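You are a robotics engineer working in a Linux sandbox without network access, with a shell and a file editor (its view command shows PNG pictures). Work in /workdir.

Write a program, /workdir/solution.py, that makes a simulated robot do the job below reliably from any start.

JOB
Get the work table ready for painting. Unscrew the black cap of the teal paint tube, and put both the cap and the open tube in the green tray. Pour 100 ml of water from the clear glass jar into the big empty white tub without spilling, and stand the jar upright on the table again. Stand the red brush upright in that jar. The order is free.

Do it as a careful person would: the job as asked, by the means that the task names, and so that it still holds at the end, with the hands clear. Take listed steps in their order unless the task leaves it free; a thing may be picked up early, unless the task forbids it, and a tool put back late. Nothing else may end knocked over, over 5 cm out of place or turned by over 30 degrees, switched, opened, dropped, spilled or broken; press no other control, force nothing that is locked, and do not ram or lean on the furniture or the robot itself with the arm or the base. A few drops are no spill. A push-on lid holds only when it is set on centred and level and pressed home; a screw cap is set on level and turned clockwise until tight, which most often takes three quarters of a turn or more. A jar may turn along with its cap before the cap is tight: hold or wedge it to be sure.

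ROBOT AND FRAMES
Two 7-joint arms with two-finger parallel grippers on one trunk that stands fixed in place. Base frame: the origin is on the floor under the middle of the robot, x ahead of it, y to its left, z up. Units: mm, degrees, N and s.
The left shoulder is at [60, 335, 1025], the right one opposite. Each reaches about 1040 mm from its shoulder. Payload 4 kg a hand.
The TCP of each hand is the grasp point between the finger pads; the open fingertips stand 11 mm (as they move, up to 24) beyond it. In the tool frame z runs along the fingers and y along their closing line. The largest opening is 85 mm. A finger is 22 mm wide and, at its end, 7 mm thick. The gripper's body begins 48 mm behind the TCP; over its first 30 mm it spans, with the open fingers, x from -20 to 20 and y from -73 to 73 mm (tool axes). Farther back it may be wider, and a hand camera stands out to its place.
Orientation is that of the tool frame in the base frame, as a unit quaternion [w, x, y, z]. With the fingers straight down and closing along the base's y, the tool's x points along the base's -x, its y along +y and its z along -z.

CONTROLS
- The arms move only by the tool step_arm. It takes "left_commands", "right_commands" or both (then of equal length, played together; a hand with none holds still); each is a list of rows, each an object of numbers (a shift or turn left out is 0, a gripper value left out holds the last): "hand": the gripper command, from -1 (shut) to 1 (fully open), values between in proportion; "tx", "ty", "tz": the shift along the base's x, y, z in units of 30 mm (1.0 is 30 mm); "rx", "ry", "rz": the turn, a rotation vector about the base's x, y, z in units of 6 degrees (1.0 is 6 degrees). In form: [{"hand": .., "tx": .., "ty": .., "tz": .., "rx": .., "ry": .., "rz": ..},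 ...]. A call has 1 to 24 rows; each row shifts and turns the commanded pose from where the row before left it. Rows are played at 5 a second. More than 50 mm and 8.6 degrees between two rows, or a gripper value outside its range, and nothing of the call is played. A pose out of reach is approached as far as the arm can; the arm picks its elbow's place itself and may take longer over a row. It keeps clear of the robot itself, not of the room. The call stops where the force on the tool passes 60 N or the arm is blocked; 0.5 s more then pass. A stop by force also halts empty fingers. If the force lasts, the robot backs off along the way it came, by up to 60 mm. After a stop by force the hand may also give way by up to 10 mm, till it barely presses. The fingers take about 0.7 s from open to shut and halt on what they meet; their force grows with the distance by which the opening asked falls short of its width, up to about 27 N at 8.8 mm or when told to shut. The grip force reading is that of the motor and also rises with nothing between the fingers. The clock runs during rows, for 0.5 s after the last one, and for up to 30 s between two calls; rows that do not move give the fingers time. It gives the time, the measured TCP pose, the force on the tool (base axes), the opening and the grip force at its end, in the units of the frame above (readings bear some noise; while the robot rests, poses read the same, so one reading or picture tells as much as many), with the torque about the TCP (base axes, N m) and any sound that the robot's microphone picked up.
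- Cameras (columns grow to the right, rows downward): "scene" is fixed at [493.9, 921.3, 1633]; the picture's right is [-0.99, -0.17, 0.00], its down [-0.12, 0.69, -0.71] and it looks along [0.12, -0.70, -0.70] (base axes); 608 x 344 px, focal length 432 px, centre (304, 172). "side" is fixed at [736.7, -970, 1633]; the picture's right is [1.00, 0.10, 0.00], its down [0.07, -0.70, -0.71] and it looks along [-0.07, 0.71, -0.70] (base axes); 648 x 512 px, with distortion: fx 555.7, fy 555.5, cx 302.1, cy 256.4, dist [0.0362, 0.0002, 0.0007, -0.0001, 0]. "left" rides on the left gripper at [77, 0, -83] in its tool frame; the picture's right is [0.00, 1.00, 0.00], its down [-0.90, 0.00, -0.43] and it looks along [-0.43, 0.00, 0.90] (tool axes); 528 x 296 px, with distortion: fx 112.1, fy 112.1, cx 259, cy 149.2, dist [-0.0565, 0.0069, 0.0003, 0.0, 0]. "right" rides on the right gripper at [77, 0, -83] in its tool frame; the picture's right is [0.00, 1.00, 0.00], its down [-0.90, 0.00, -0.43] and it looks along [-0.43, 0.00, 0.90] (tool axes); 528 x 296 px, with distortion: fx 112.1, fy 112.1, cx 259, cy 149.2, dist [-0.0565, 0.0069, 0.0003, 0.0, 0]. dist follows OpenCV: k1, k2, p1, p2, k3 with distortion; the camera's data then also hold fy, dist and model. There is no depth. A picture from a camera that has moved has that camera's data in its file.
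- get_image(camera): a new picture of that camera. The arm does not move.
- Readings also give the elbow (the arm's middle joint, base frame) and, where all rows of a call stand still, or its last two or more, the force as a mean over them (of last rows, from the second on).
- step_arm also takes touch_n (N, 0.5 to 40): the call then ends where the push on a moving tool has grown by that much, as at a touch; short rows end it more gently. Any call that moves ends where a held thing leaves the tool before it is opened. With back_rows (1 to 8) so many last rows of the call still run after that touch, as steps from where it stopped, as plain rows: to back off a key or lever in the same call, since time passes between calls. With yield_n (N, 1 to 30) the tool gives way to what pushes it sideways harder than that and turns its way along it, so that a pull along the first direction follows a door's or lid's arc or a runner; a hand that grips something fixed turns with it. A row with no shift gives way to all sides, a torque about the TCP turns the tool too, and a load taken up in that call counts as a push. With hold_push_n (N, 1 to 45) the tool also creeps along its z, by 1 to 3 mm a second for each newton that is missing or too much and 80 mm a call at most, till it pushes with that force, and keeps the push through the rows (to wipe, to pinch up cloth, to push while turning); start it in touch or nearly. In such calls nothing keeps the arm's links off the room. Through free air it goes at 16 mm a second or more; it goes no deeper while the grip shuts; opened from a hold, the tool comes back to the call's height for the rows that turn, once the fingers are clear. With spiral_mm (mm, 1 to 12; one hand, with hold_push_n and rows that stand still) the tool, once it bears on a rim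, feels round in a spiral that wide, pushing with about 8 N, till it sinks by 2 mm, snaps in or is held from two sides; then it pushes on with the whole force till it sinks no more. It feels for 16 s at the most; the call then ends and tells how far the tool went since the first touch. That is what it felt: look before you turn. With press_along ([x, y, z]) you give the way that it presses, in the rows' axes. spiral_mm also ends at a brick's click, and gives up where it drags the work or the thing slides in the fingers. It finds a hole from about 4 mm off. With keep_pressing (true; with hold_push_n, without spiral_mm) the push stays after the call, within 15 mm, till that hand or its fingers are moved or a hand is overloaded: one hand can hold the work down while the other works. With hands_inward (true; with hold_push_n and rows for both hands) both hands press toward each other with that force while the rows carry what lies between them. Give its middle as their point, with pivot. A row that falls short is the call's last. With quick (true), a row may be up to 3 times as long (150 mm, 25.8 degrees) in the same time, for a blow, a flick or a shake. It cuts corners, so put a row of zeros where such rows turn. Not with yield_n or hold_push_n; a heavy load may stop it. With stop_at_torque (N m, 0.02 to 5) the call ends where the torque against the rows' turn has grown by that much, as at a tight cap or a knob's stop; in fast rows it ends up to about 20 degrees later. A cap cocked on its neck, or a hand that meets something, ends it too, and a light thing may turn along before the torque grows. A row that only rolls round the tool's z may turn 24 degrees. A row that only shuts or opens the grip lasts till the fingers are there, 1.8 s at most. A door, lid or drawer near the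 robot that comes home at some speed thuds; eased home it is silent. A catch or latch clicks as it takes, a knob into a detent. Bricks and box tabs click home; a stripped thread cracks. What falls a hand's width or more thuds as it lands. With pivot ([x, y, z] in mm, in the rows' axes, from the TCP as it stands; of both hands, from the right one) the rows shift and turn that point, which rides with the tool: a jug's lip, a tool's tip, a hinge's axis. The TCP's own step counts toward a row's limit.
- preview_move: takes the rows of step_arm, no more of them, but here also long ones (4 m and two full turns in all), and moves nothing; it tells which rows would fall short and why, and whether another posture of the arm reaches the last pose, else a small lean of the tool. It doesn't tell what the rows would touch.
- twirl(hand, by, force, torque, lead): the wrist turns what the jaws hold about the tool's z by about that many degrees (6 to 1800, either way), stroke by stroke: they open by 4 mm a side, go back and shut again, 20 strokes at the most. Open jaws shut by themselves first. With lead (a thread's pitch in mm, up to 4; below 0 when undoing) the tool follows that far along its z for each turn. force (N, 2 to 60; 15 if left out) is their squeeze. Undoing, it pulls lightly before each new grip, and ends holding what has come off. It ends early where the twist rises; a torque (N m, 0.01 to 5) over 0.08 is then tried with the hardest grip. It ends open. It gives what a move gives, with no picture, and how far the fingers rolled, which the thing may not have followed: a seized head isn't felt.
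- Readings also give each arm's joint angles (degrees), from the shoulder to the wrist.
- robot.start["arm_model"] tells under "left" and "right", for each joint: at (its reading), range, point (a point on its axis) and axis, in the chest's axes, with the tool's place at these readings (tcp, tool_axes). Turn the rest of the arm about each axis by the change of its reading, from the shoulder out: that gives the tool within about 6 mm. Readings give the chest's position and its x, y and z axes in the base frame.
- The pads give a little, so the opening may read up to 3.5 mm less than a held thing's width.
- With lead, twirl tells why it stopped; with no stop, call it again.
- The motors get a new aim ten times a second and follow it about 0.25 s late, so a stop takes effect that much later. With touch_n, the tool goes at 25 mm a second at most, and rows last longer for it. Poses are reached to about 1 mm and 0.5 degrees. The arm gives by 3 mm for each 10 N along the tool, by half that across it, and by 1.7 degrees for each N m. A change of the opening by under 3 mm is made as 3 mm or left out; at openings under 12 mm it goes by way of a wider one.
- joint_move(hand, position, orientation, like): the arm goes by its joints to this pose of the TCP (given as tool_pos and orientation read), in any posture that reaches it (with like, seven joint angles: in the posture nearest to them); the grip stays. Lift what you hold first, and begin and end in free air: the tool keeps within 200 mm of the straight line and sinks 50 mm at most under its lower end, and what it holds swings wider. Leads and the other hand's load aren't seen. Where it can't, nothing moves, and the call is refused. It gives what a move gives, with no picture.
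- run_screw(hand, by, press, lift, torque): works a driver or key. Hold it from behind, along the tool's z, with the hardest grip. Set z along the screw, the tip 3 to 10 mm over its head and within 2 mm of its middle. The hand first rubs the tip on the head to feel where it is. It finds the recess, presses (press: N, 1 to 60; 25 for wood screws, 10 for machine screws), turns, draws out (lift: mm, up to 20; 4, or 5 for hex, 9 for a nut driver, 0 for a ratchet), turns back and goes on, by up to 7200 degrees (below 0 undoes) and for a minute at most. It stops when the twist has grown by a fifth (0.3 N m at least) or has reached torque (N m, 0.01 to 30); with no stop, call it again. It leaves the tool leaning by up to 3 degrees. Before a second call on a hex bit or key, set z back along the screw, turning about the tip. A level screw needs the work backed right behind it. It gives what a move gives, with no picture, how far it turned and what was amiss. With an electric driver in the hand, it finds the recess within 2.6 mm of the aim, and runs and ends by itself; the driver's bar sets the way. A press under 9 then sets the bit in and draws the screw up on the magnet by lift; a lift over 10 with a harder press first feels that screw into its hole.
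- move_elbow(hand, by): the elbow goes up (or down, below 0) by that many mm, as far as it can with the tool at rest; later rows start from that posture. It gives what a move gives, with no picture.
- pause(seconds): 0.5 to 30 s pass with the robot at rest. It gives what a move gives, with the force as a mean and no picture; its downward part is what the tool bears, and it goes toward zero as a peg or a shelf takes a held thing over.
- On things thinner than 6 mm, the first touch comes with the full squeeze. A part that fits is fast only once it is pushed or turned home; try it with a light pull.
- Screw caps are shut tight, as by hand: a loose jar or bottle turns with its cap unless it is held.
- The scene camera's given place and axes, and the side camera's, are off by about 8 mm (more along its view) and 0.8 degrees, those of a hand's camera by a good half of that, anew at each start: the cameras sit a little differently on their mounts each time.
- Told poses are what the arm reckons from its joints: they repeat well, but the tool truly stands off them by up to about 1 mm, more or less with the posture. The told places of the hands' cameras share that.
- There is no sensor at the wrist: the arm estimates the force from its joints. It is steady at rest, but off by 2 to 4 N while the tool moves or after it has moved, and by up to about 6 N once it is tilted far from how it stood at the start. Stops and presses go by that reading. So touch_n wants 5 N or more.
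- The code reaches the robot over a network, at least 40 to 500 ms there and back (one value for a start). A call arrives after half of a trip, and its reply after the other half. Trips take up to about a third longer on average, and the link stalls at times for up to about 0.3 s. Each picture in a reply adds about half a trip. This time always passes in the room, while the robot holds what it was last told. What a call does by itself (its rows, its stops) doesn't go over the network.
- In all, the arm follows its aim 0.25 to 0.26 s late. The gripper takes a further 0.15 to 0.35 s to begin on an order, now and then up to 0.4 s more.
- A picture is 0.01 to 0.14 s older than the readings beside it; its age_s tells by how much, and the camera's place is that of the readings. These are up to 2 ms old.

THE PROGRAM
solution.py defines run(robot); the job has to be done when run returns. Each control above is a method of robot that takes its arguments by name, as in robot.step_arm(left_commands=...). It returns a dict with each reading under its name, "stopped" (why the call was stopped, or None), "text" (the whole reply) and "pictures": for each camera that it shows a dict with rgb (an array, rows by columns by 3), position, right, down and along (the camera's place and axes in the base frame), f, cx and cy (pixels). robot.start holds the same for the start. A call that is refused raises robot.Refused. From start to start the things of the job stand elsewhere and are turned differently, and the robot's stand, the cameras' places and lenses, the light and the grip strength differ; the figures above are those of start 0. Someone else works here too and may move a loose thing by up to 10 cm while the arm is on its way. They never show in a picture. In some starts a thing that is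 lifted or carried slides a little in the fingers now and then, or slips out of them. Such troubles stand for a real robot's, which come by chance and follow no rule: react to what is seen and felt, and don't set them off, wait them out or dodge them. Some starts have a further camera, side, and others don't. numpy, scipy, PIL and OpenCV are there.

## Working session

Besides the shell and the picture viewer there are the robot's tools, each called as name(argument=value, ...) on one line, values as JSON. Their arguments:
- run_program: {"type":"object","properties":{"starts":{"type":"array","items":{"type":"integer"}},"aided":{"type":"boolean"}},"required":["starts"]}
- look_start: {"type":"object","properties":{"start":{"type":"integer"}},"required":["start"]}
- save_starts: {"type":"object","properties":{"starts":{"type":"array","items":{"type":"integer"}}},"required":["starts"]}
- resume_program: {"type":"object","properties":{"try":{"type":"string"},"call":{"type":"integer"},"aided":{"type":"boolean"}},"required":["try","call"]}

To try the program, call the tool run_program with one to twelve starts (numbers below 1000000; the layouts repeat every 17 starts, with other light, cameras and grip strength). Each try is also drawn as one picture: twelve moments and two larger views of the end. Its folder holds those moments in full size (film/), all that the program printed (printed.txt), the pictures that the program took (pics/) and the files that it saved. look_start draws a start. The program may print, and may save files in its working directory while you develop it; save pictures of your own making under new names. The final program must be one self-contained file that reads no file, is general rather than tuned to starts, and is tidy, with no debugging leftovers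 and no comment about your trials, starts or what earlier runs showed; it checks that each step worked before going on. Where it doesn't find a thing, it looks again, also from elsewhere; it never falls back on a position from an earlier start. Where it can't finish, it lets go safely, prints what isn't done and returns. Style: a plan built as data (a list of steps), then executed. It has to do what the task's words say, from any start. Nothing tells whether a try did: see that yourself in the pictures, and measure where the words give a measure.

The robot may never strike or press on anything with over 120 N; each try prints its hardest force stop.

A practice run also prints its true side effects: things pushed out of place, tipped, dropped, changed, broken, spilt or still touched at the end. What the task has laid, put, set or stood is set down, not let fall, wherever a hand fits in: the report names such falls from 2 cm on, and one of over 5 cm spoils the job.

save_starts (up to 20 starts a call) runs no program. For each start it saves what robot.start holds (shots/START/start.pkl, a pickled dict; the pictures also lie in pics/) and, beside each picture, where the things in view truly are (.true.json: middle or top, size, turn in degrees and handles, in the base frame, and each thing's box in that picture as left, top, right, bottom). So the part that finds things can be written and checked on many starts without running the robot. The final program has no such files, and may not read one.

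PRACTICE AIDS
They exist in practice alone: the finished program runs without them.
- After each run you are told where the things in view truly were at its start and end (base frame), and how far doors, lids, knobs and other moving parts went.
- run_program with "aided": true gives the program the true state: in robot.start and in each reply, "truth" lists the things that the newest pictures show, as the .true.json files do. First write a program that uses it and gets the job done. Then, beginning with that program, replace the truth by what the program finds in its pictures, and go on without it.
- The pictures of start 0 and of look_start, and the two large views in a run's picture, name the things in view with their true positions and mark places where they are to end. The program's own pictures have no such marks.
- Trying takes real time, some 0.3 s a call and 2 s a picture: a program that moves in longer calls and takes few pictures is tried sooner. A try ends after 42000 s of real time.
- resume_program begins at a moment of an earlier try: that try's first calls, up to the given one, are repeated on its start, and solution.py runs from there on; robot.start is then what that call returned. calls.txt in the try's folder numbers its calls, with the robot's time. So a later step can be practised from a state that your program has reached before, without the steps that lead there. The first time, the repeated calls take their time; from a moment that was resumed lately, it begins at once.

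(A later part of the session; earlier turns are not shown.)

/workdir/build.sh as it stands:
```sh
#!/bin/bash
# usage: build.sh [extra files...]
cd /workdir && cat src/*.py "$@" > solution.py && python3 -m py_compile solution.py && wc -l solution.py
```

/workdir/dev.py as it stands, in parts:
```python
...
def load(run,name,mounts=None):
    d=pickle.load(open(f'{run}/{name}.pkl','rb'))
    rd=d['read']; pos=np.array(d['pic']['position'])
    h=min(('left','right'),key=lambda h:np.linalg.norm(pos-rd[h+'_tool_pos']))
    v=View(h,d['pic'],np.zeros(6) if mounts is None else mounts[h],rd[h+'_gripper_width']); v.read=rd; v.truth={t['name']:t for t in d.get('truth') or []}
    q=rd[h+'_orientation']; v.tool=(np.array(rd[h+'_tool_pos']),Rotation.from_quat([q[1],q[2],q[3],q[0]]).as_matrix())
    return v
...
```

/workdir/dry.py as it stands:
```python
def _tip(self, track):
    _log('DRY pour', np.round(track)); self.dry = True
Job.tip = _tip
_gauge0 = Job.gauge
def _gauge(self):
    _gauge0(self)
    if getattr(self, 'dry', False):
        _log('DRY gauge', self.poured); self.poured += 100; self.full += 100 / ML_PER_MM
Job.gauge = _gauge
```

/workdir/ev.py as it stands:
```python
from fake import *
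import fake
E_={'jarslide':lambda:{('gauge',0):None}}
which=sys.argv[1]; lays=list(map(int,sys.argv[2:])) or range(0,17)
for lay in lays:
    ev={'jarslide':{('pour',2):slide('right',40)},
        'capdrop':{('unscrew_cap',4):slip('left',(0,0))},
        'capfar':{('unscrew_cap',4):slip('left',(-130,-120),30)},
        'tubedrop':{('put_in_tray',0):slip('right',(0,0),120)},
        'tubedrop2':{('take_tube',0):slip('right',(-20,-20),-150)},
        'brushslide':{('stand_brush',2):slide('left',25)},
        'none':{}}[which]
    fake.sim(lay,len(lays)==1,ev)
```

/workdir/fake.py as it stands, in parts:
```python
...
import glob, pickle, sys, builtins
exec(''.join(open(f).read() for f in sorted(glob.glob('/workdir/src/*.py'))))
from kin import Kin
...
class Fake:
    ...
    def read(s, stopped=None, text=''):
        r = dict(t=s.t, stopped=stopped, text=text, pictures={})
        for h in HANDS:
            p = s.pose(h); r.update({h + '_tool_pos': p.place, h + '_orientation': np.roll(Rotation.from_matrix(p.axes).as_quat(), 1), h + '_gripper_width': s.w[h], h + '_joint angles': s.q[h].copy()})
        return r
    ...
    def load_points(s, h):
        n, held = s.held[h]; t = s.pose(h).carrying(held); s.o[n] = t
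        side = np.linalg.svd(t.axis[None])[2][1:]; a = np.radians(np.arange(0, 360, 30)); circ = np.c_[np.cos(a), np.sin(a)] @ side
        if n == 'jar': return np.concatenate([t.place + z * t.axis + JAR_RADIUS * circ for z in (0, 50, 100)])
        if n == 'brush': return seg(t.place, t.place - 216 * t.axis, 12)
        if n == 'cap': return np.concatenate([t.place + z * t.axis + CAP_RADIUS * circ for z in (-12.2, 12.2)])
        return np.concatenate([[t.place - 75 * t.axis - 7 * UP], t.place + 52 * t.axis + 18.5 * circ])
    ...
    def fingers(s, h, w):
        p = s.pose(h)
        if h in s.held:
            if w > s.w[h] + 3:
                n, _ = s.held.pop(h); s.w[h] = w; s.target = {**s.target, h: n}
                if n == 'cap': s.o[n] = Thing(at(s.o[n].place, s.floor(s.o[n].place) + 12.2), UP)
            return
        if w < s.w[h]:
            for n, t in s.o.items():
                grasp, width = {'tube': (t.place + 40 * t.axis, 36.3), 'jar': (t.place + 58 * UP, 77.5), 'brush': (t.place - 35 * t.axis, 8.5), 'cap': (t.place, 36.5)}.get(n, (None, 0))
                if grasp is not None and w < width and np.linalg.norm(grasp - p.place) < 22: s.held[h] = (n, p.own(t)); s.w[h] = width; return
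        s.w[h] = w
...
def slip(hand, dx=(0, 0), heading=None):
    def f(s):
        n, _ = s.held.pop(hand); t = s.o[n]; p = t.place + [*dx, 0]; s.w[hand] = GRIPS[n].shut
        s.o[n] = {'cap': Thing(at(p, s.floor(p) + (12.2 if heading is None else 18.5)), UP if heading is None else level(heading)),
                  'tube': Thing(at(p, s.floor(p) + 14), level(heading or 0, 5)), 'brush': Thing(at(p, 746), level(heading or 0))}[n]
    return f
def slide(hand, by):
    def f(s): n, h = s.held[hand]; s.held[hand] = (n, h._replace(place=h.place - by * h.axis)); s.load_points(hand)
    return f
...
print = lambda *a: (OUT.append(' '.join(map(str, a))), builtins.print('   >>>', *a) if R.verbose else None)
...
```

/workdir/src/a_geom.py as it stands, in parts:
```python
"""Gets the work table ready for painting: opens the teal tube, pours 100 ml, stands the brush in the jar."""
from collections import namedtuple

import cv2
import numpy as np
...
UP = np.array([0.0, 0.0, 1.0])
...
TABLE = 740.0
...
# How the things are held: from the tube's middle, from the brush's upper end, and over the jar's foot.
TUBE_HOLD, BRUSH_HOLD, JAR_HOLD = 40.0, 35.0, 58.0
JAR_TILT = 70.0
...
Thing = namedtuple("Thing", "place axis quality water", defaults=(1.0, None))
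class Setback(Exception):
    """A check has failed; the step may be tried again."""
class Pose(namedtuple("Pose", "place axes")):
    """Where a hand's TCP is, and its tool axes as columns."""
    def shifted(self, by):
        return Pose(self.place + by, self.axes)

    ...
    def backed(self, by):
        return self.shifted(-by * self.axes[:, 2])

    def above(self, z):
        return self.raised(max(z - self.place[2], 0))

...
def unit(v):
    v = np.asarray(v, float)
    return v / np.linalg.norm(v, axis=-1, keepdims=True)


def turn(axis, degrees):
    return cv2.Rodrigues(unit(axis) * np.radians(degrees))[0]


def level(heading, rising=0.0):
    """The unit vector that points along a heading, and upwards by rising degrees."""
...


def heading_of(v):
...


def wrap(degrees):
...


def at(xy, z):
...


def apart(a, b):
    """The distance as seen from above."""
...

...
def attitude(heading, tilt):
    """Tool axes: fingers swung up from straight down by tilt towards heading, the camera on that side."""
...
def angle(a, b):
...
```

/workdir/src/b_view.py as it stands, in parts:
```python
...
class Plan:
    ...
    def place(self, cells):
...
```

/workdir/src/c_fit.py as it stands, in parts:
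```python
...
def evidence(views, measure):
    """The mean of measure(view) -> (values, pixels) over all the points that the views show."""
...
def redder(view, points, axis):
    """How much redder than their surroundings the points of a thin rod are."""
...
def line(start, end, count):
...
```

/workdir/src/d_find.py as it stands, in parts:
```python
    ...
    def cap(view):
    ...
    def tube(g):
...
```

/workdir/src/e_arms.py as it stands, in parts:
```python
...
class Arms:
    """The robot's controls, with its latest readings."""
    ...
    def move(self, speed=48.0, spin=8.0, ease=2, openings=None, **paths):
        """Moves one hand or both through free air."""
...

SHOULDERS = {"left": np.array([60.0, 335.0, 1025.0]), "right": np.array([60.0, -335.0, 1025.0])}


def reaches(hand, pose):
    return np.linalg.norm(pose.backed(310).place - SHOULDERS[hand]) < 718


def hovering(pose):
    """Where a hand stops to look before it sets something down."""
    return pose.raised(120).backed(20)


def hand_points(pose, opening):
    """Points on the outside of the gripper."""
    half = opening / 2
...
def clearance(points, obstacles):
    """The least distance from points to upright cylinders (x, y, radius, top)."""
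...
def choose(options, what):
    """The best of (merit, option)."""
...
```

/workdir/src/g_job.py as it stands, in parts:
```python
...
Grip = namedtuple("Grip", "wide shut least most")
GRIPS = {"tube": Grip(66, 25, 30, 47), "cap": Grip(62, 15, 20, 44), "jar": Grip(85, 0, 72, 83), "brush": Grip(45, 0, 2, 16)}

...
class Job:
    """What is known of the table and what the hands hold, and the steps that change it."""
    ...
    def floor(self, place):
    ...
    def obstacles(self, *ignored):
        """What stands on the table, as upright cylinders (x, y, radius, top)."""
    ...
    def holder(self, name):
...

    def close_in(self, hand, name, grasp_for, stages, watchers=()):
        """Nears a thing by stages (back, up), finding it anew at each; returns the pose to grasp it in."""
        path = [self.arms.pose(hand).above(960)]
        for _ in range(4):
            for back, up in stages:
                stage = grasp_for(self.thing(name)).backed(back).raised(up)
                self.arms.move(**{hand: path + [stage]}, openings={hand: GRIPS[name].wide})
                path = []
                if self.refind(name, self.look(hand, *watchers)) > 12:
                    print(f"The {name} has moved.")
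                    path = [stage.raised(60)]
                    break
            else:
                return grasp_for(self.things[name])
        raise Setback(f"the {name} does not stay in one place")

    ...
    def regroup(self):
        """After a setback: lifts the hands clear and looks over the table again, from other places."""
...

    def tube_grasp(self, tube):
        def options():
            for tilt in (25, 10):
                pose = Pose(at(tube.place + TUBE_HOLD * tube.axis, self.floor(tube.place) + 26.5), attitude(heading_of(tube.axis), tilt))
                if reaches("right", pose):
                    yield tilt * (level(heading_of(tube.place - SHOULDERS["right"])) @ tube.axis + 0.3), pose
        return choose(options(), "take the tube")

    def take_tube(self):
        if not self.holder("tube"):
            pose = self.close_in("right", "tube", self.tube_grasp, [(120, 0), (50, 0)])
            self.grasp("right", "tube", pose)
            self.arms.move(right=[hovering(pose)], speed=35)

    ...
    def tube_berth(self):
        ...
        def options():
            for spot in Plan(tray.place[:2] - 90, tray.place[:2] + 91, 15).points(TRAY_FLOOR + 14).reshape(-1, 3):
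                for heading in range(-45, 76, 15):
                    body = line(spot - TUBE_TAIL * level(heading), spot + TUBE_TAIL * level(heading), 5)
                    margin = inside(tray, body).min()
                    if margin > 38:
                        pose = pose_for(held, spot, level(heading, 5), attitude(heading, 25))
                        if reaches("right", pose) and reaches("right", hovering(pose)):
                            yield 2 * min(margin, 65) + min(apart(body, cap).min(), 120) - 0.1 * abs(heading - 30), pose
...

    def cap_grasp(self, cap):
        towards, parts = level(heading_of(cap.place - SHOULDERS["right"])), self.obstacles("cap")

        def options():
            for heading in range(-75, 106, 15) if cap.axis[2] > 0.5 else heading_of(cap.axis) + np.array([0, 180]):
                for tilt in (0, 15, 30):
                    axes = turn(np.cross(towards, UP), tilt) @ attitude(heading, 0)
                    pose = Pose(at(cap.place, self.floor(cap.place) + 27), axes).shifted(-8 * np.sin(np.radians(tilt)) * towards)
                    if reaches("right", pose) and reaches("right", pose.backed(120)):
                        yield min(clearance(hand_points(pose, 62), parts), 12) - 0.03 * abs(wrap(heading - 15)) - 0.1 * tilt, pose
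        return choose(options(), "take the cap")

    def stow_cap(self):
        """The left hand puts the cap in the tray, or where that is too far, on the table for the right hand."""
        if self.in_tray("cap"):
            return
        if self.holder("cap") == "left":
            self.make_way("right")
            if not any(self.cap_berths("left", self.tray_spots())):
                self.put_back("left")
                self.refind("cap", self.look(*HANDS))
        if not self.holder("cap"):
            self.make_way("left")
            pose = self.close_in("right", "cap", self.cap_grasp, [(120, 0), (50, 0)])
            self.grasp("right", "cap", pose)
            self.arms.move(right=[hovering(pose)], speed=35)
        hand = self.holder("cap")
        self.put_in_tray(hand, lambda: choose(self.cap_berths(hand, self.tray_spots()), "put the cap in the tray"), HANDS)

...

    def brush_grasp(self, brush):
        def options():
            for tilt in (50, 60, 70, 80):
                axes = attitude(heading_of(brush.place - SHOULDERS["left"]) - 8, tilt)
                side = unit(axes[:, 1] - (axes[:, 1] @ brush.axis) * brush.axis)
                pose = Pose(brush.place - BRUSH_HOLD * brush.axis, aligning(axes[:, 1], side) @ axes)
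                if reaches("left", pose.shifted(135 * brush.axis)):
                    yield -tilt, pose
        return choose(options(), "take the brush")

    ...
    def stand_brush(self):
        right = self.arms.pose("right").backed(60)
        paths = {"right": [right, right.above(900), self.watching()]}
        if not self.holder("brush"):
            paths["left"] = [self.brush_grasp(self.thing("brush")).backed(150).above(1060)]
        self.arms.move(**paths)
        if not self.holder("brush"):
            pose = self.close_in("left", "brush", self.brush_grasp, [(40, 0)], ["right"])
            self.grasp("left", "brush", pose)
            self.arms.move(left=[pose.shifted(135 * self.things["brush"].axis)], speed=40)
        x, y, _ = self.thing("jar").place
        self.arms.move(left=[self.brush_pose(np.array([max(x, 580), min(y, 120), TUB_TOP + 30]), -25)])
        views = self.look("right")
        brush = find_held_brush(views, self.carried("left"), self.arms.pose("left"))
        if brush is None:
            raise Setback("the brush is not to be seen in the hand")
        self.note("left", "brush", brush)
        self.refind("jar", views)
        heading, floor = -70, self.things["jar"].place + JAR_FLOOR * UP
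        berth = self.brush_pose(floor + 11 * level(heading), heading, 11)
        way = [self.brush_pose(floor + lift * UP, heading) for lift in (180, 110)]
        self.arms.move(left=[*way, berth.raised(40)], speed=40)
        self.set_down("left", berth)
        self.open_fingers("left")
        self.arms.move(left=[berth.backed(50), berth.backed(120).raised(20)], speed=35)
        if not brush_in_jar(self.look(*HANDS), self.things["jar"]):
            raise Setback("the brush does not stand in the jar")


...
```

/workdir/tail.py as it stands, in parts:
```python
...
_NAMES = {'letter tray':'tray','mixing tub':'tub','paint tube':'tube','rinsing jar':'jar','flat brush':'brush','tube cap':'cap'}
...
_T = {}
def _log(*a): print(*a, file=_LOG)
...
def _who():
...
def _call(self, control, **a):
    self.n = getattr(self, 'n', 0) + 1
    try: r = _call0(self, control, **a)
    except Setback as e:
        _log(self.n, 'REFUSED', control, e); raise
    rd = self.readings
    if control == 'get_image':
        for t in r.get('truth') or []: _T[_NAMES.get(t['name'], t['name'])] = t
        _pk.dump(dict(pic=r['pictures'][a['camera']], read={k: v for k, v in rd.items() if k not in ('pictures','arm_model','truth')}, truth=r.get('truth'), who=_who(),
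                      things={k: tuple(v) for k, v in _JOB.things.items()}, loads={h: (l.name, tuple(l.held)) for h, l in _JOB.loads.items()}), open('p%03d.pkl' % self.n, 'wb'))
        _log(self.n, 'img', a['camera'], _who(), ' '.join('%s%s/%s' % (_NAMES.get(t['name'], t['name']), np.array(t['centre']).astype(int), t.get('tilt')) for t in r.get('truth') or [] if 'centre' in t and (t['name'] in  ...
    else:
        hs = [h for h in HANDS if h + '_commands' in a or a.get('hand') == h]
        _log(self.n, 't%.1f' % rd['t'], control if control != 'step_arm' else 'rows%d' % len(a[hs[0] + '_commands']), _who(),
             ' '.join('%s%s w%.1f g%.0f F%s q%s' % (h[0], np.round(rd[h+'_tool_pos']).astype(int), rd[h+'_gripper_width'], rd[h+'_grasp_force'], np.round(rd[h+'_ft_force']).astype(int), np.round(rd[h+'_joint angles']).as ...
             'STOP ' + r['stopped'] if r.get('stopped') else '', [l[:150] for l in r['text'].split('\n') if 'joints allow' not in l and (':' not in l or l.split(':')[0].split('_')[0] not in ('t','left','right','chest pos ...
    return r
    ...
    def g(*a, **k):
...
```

```bash
cd /workdir && cat > sub.py <<'E'
def sub(f,a,b,n=1):
    s=open(f).read(); assert s.count(a)>=1,(f,a[:60])
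    assert n is None or s.count(a)==n,(f,a[:60],s.count(a)); open(f,'w').write(s.replace(a,b))
def redo(f,start,end,new):
    """replace from the line starting with start up to (not including) end"""
    s=open(f).read(); assert s.count(start)==1,(start,s.count(start)); i=s.index(start); j=s.index(end,i+len(start)) if end else len(s)
    open(f,'w').write(s[:i]+new+s[j:])
A,B,C,D,E,F,G=['/workdir/src/'+n for n in ('a_geom.py','b_view.py','c_fit.py','d_find.py','e_arms.py','f_pour.py','g_job.py')]
E
python3 - <<'E'
from sub import *
sub(A,'from collections import namedtuple\n','from collections import namedtuple\nfrom itertools import product\n')
sub(A,'JAR_HOLD = 40.0, 35.0','JAR_HOLD = 43.0, 35.0')
sub(G,'''    def close_in(self''','''    def pinch(self, hand, name, point, headings, liked_tilt):
        """The pose in which to take a lying thing at a point from above, the fingers closing across a heading."""
        parts, grip = self.obstacles(name), GRIPS[name]

        def options():
            for heading, tilt, lean in product(headings, (25, 10, 0, -10, -25), (0, -12, 12, -24, 24)):
                pose = Pose(point, turn(level(heading), lean) @ attitude(heading, tilt))
                lowest = min(hand_points(pose, opening)[:, 2].min() for opening in (grip.wide, grip.least))
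                pose = pose.backed(max(self.floor(point) + 0.5 - lowest, 0) / -pose.axes[2, 2])
                if reaches(hand, pose) and reaches(hand, pose.backed(120)):
                    room = min(clearance(hand_points(pose, grip.wide), parts), 12)
                    yield room - 0.1 * abs(tilt - liked_tilt) - 0.3 * abs(lean) - 0.03 * abs(wrap(heading - 15)), pose
        return choose(options(), f"take the {name}")

    def close_in(self''')
redo(G,'    def tube_grasp(self, tube):','    def take_tube','''    def tube_grasp(self, tube):
        return self.pinch("right", "tube", tube.place + TUBE_HOLD * tube.axis, [heading_of(tube.axis)], 25)

''')
redo(G,'    def cap_grasp(self, cap):','    def stow_cap','''    def cap_grasp(self, cap):
        headings = range(-75, 106, 15) if cap.axis[2] > 0.5 else heading_of(cap.axis) + np.array([0, 180])
        return self.pinch("right", "cap", cap.place, headings, 0)

''')
sub(G,'''    def brush_grasp(self, brush):
        def options():
''','''    def brush_grasp(self, brush):
        if brush.axis[2] < 0.7:
            return self.pinch("left", "brush", brush.place - BRUSH_HOLD * brush.axis, [heading_of(brush.axis)], -10)

        def options():
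''')
sub(G,'''            self.arms.move(left=[pose.shifted(135 * self.things["brush"].axis)], speed=40)
''','''            axis = self.things["brush"].axis
            self.arms.move(left=[pose.shifted(135 * axis) if axis[2] > 0.7 else pose.above(980)], speed=40)
''')
sub(G,'"brush": Grip(45, 0, 2, 16)','"brush": Grip(40, 0, 2, 16)')
sub('fake.py',"(t.place + 40 * t.axis, 36.3)","(t.place + 43 * t.axis, 36.3)")
sub('fake.py',"np.linalg.norm(grasp - p.place) < 22","np.linalg.norm(grasp - p.place) < 26")
sub('fake.py',"'brush': Thing(at(p, 746), level(heading or 0))","'brush': Thing(at(p, 745), level(heading or 0))")
sub('ev.py',"('pour',2):slide","('pour',8):slide")
sub('ev.py',"('take_tube',0):slip","('take_tube',2):slip")
sub('ev.py',"'none':{}","'brushdrop':{('stand_brush',4):slip('left',(-30,-10),40)},'brushdrop2':{('stand_brush',4):slip('left',(-70,-40),-130)},'none':{}")
E
cat > evs.sh <<'E'
#!/bin/bash
cd /workdir
for w in "$@"; do (python3 ev.py $w 0 1 3 5 6 9 10 13 15 > /tmp/e_$w.txt 2>&1) & [ $(jobs -r | wc -l) -ge 2 ] && wait -n; done; wait
for w in "$@"; do echo "== $w"; sed -E "s/ l-hand\/tray:[3-7]@open_fingers<put_in_tray//; s/Setback in '[^']*'://g; s/ the (cap|tube|brush) is not in the (left|right) hand.\|The [a-z]* is out of the [a-z]* hand.\|/LOST /" /tmp/e_$w.txt | cut -c1-300 | tail -12; done
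E
chmod +x evs.sh; ./evs.sh jarslide capdrop tubedrop tubedrop2 brushdrop brushdrop2
```

```text
== jarslide
L0 t174 wet42 The job is done. 
L1 t170 wet41 The job is done. 
L3 t175 wet41 The job is done. 
L5 t174 wet41 The job is done.  
L6 t169 wet40 The job is done. 
L9 t172 wet41 The job is done. 
L10 t171 wet41 The job is done.  
L13 t176 wet41 The job is done.  
L15 t175 wet41 The job is done. 
== capdrop
L0 t200 wet42 LOST The job is done.  r-hand/jar:-7@grasp<stow_cap
L1 t197 wet41 LOST The job is done.  
L3 t200 wet41 LOST The job is done.  
L5 t200 wet41 LOST The job is done.  
L6 t195 wet40 LOST The job is done.  
L9 t199 wet41 LOST The job is done.  
L10 t197 wet41 LOST The job is done.  
L13 t201 wet41 LOST The job is done.  
L15 t201 wet41 LOST The job is done.  
== tubedrop
L0 t270 wet42 LOST  no way to lay the tube in the tray is in reach.| no way to lay the tube in the tray is in reach.|Se ['left out of reach 18 in put_back<let_go_safely q[ 46.  62.  -5.   2.   6. 117.  -2.]'] arms/:-24@put_back<let_go_safely
L1 t209 wet41 LOST The job is done.  l-hand/tray:7@set_down<put_in_tray
L3 t214 wet41 LOST The job is done. 
L5 t213 wet41 LOST The job is done.  
L6 t265 wet40 LOST  no way to lay the tube in the tray is in reach.| no way to lay the tube in the tray is in reach.|Se ['left out of reach 18 in put_back<let_go_safely q[ 46.  62.  -5.   2.   6. 117.  -2.]'] arms/:-20@put_back<let_go_safely
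L9 t211 wet41 LOST The job is done. 
L10 t210 wet41 LOST The job is done.  
L13 t214 wet41 LOST The job is done.  
L15 t213 wet41 LOST The job is done. 
== tubedrop2
L0 t327 wet42 LOST  the right hand fell short (None).| no way to lay the tube in the tray is in reach.|  ['right out of reach 6 in unscrew_cap q[  39.   58.   64.   61.  -53.  103. -175.]', 'right out of reach 4 in lift_clear<regroup q[  39.   59.   78.   53.  -62.  116. -175.]'] arms/:-88@put_back<
L1 t239 wet41 LOST  the right hand fell short (None).|The job is done. ['right out of reach 5 in unscrew_cap q[  31.   61.   52.   49.  -46.  115. -175.]', 'right out of reach 5 in lift_clear<regroup q[  31.   60.   53.   47.  -47.  117. -175.]'] r/limit:5@unscrew_cap
L3 t244 wet41 LOST  the right hand fell short (None).|The job is done. ['right out of reach 4 in unscrew_cap q[  34.   61.   65.   63.  -56.  116. -175.]', 'right out of reach 3 in lift_clear<regroup q[  34.   60.   65.   62.  -56.  117. -175.]'] r/limit:5@unscrew_cap
L5 t242 wet41 LOST  the right hand fell short (None).|The job is done. ['right out of reach 5 in unscrew_cap q[  31.   61.   52.   49.  -46.  115. -175.]', 'right out of reach 5 in lift_clear<regroup q[  31.   60.   53.   47.  -47.  117. -175.]'] r/limit:5@unscrew_cap
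L6 t237 wet40 LOST  the right hand fell short (None).|The job is done. ['right out of reach 5 in unscrew_cap q[  34.   62.   48.   44.  -43.  115. -175.]', 'right out of reach 5 in lift_clear<regroup q[  33.   61.   50.   42.  -44.  117. -175.]'] r/limit:5@unscrew_cap
L9 t241 wet41 LOST  the right hand fell short (None).|The job is done. ['right out of reach 5 in unscrew_cap q[  29.   62.   57.   52.  -51.  116. -175.]', 'right out of reach 4 in lift_clear<regroup q[  29.   61.   57.   51.  -51.  117. -175.]'] r/limit:5@unscrew_cap
L10 t239 wet41 LOST  the right hand fell short (None).|The job is done. ['right out of reach 5 in unscrew_cap q[  31.   61.   52.   49.  -46.  115. -175.]', 'right out of reach 5 in lift_clear<regroup q[  31.   60.   53.   47.  -47.  117. -175.]'] r/limit:5@unscrew_cap
L13 t244 wet41 LOST  the right hand fell short (None).|The job is done. ['right out of reach 5 in unscrew_cap q[  31.   61.   52.   49.  -46.  115. -175.]', 'right out of reach 5 in lift_clear<regroup q[  31.   60.   53.   47.  -47.  117. -175.]'] r/limit:5@unscrew_cap
L15 t243 wet41 LOST  the right hand fell short (None).|The job is done. ['right out of reach 5 in unscrew_cap q[  31.   61.   52.   49.  -46.  115. -175.]', 'right out of reach 5 in lift_clear<regroup q[  31.   60.   53.   47.  -47.  117. -175.]'] r/limit:5@unscrew_cap
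== brushdrop
L0 t246 wet113 LOST  the left hand fell short (None).| the left hand fell short (None).|  ['left out of reach 13 in stand_brush q[  47.   89.   96.  108.  -12. -117. -102.]', 'left out of reach 6 in regroup q[  46.   91.   98.  109.  -14. -117. -105.]'] l-hand/jar:5@grasp<stand_brush l/limit:5@lift_
L1 t250 wet121 LOST  the left hand fell short (None).| the left hand fell short (None).|  ['left out of reach 5 in stand_brush q[  51.   17.   14.  133.  141.   45. -175.]', 'left out of reach 6 in regroup q[  39.    6.   12.  136.  153.   37. -175.]'] l-hand/jar:-39@put_back<let_go_safely l/limit:5
L3 t219 wet86 LOST The job is done.  l/limit:5@stand_brush
L5 t255 wet123 LOST  the left hand fell short (None).| the left hand fell short (None).|  ['left out of reach 6 in stand_brush q[  43.   20.    1.  135.  144.   58. -175.]', 'left out of reach 6 in regroup q[  21.   12.  -10.  140.  156.   53. -175.]'] l-hand/jar:-39@put_back<let_go_safely l/limit:5
L6 t248 wet120 LOST  the left hand fell short (None).| the left hand fell short (None).|  ['left out of reach 5 in stand_brush q[  41.   10.   11.  133.  153.   34. -175.]', 'left out of reach 19 in regroup q[  21.    4.   -1.  133.  164.   28. -175.]'] l-hand/pots:7@put_back<let_go_safely l-hand/ja
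L9 t275 wet144 LOST  the right hand fell short (None).| the right hand fell short (None).|Setback in 'stand the brush in the jar' ['left out of reach 70 in stand_brush q[ 38.  64.  11.   2.  -7. 117. -74.]', 'left out of reach 17 in lift_clear<regroup q[ 38.  65.  13.   2. -10. 117. -75.]'] l/limit:
L10 t254 wet124 LOST  the left hand fell short (None).| the left hand fell short (None).|  ['left out of reach 5 in stand_brush q[  80.   33.   27.  123.  115.   54. -175.]', 'left out of reach 5 in regroup q[  64.   17.   22.  136.  132.   56. -175.]'] l-hand/jar:-37@set_down<put_back l/limit:5@reg
L13 t278 wet143 LOST  the right hand fell short (None).| the right hand fell short (None).|Setback in 'stand the brush in the jar' ['left out of reach 29 in stand_brush q[ 27.  64.   2.   2. -24. 117. -71.]', 'left out of reach 20 in lift_clear<regroup q[ 27.  65.   4.   2. -26. 117. -72.]'] l/limit
L15 t258 wet125 LOST  the left hand fell short (None).| the left hand fell short (None).|  ['left out of reach 8 in stand_brush q[  72.   31.   19.  126.  118.   60. -175.]', 'left out of reach 5 in regroup q[  55.   15.   15.  139.  135.   58. -175.]'] l-hand/jar:-38@put_back<let_go_safely l/limit:
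== brushdrop2
L0 t221 wet89 LOST The job is done.  l-hand/jar:-8@grasp<stand_brush brush/pots:4@stand_brush
L1 t214 wet85 LOST The job is done.  l-hand/jar:-8@grasp<stand_brush
L3 t221 wet87 LOST The job is done.  l/limit:5@stand_brush brush/pots:-16@grasp<stand_brush
L5 t218 wet86 LOST The job is done.  l-hand/jar:-8@grasp<stand_brush
L6 t212 wet84 LOST The job is done. 
L9 t218 wet87 LOST The job is done.  l-hand/jar:-33@grasp<stand_brush
L10 t217 wet87 LOST The job is done.  l-hand/jar:-26@stand_brush
L13 t281 wet147 LOST  the left hand fell short (None).| the left hand fell short (None).|  ['left out of reach 9 in stand_brush q[ 25.  65. -22.   2.  -6. 117.  93.]', 'left out of reach 23 in lift_clear<regroup q[ 25.  66. -22.   2.  -6. 117.  92.]'] l/limit:5@open_fingers<lift_clear
L15 t221 wet88 LOST The job is done.  l-hand/jar:-37@stand_brush
```

```bash
cd /workdir && python3 - <<'E'
from sub import *
redo(E,'def reaches(hand, pose):','def hovering','''def reaches(hand, pose):
    """Whether an arm gets to a pose without being stretched, folded or bent too far at the wrist."""
    line_to_wrist = pose.backed(WRIST).place - SHOULDERS[hand]
    span = np.linalg.norm(line_to_wrist)
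    if not 270 < span < UPPER_ARM + FOREARM - 12:
        return False
    play = np.degrees(np.arccos((span ** 2 + FOREARM ** 2 - UPPER_ARM ** 2) / (2 * span * FOREARM)))
    return angle(line_to_wrist / span, pose.axes[:, 2]) < 108 + 0.5 * play


''')
sub(E,'''np.array([60.0, -335.0, 1025.0])}
''','''np.array([60.0, -335.0, 1025.0])}
UPPER_ARM, FOREARM, WRIST = 420.0, 310.0, 310.0
''')
sub(G,'for heading in range(-45, 76, 15):','for heading in range(-90, 151, 15):')
sub('ev.py',"('pour',8):slide","('grasp<take_jar',1):slide")
sub('fake.py',"    def f(s): n, h = s.held[hand]; s.held[hand] = (n, h._replace(place=h.place - by * h.axis)); s.load_points(hand)","""    def g(s): n, h = s.held[hand]; s.held[hand] = (n, h._replace(place=h.place - by * h.axis)); s.load_points(hand)
    def f(s): s.events[('', 0)] = g""")
E
python3 - <<'E'
import pickle,numpy as np
d=pickle.load(open('/workdir/shots/0/start.pkl','rb')); m=d['arm_model']['left']; P=np.array(m['point']); A=np.array(m['axis'])
print(P.round(0), np.array(m['tcp']), A.round(2))
E
./evs.sh jarslide tubedrop; python3 fake.py | cut -c1-200 | sed -E "s/ l-hand\/tray:[3-7]@open_fingers<put_in_tray//"
```

```text
[[  60.  330. -128.]
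 [  60.  335.    0.]
 [ 126.  338.  200.]
 [ 189.  330.  401.]
 [ 353.  201.  395.]
 [ 438.  139.  392.]
 [ 438.  138.  225.]] [438.4 138.6  82.7] [[ 0.    0.   -1.  ]
 [ 0.05  1.    0.  ]
 [ 0.31 -0.02  0.95]
 [ 0.58  0.8  -0.18]
 [ 0.81 -0.59 -0.03]
 [ 0.59  0.81  0.  ]
 [ 0.    0.   -1.  ]]
== jarslide
L0 t207 wet42 The jar has slid down in the fingers.|The job is done. 
L1 t200 wet41 The jar has slid down in the fingers.|The job is done. 
L3 t208 wet41 The jar has slid down in the fingers.|The job is done. 
L5 t206 wet41 The jar has slid down in the fingers.|The job is done.  
L6 t198 wet40 The jar has slid down in the fingers.|The job is done. 
L9 t202 wet41 The jar has slid down in the fingers.|The job is done. 
L10 t200 wet41 The jar has slid down in the fingers.|The job is done.  
L13 t208 wet41 The jar has slid down in the fingers.|The job is done.  
L15 t207 wet41 The jar has slid down in the fingers.|The job is done. 
== tubedrop
L0 t214 wet42 LOST The job is done. 
L1 t209 wet41 LOST The job is done. 
L3 t214 wet41 LOST The job is done. 
L5 t213 wet41 LOST The job is done.  
L6 t208 wet40 LOST The job is done.  
L9 t211 wet41 LOST The job is done. 
L10 t210 wet41 LOST The job is done.  
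L13 t214 wet41 LOST The job is done.  
L15 t214 wet41 LOST The job is done. 
L0 t174 wet42 The job is done. 
L1 t170 wet41 The job is done. 
L2 t170 wet41 The job is done. 
L3 t175 wet41 The job is done. 
L4 t170 wet40 The job is done.  
L5 t174 wet41 The job is done.  
L6 t169 wet40 The job is done. 
L7 t174 wet41 The job is done. 
L8 t172 wet41 The job is done. 
L9 t172 wet41 The job is done. 
L10 t171 wet41 The job is done.  
L11 t173 wet41 The job is done. 
L12 t172 wet41 The job is done.  
L13 t176 wet41 The job is done.  
L14 t171 wet41 The job is done. 
L15 t175 wet41 The job is done. 
L16 t172 wet41 The job is done. 
```

```bash
cd /workdir && python3 - <<'E'
import pickle,glob
S=set()
for f in glob.glob('runs/009_start4[02]/p*.pkl'):
    for t in pickle.load(open(f,'rb'))['truth'] or []:
        if t['name'] in('paint tube','tube cap'): S.add((t['name'],tuple(t['size'])))
print(S)
E
cat > truth.py <<'E'


# ================= truth-driven overrides (development) =================
ATTEMPTS = 3
_real = dict(find=Job.find, jar=find_jar, tube=find_held_tube, brush=find_held_brush, inj=brush_in_jar)
def _c(n): return np.array(_T[n]['centre'], float)
def _tfind(self, name, views, known=None):
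    if name not in _T: return None
    t, c = _T[name], _c(name)
    if name == 'tray': return Thing(at(c, TABLE), level(t['yaw']))
    if name == 'tub': return Thing(at(c, TABLE), UP)
    if name == 'jar': return Thing(at(c, TABLE), UP, 1, 63.0)
    if name == 'tube':
        if self.capped and 'cap' in _T: return Thing(c, level(heading_of(_c('cap') - c), 5))
        r = _real['find'](self, name, views, Thing(c, UP))
        return Thing(c, r.axis if r else known.axis if known else level(45))
    if name == 'cap':
        if abs(t['tilt'] - 90) > 45: return Thing(c, UP)
        return Thing(c, level(t['yaw'] + 90))
    if name == 'brush':
        if t['tilt'] < 45: a = level(t['yaw'] - 90, 90 - t['tilt'])
        else:
            ways = level(t['yaw'] + np.arange(0, 360, 10), 90 - t['tilt'])
            a = ways[evidence(views, lambda v: redder(v, line(c + 10 * ways, c + 100 * ways, 16), ways)).argmax()]
            if known is not None and apart(known.place, c + 108 * known.axis) < 10: a = known.axis
        return Thing(c + 108 * a, a)
Job.find = _tfind
def find_jar(views, known, water, reach):
    r = _real['jar'](views, known, water, reach)
    return Thing(at(_c('jar'), TABLE), UP, 1, r.water if r else water)
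def find_held_tube(views, e, flat, capped):
    _real['tube'](views, e, flat, capped)
    return Thing(_c('tube'), unit(_c('cap') - _c('tube')) if capped else level(heading_of(e.axis), 90 - _T['tube']['tilt']))
def find_held_brush(views, e, pose):
    _real['brush'](views, e, pose)
    a = unit(e.place - BRUSH_HOLD * e.axis - _c('brush')); return Thing(_c('brush') + 108 * a, a)
def find_held_jar(views, e, water): return Thing(_c('jar') - 50 * UP, UP)
def brush_in_jar(views, jar): _real['inj'](views, jar); return True
class _Over(Exception): pass
_call1 = Arms.call
def _call2(self, control, **a):
    if self.readings['t'] > 330: raise _Over()
    who = _who(); ev = _JOB.event
    hand = {1: 'left', 2: 'right', 3: 'left'}.get(ev)
    if hand in _JOB.loads and (ev == 1 and control == 'joint_move' and _JOB.holder('cap') or ev == 2 and control == 'get_image' and 'put_in_tray' in who):
        _JOB.event = 0; _log('FORCED DROP', hand); self.grip(hand, 60)
    if ev == 3 and _JOB.holder('brush') and self.pose('left').place[2] > 1040 and control == 'step_arm':
        _JOB.event = 0; rows = a['left_commands']; _call1(self, control, left_commands=rows[:1 + _JOB.hash % len(rows)])
        _log('FORCED DROP brush'); self.grip('left', 40); raise Setback('forced')
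    return _call1(self, control, **a)
Arms.call = _call2
_init1 = Job.__init__
def _init2(self, robot):
    _init1(self, robot); self.hash = int(abs(sum(robot.start['left_joint angles'])) * 10) // 3; self.event = self.hash % 5 if self.hash % 5 < 4 else 3; self.hash //= 5; _log('EVENT', self.event)
Job.__init__ = _init2
_run1 = run
def run(robot):
    try:
        _run1(robot); _log('EPILOGUE'); _JOB.regroup()
    except (_Over, Setback) as e: _log('OVER', e)
E
python3 - <<'E'
from sub import *
sub('tail.py',"for t in r.get('truth') or []: _T[_NAMES.get(t['name'], t['name'])] = t","""for t in r.get('truth') or []:
            if not (t['name'] == 'paint tube' and list(t['size']) != [38, 55, 149]): _T[_NAMES.get(t['name'], t['name'])] = t""")
E
./build.sh tail.py dry.py truth.py
```

```text
{('tube cap', (37.0, 37.0, 24.0)), ('paint tube', (38.0, 55.0, 149.0))}
1505 solution.py
```

```bash
cd /workdir && sed -i "s/list(t\['size'\]) != \[38, 55, 149\]/t['centre'][0] > 930 and t['centre'][1] > -150/" tail.py && ./build.sh tail.py dry.py truth.py
```

```text
1505 solution.py
```

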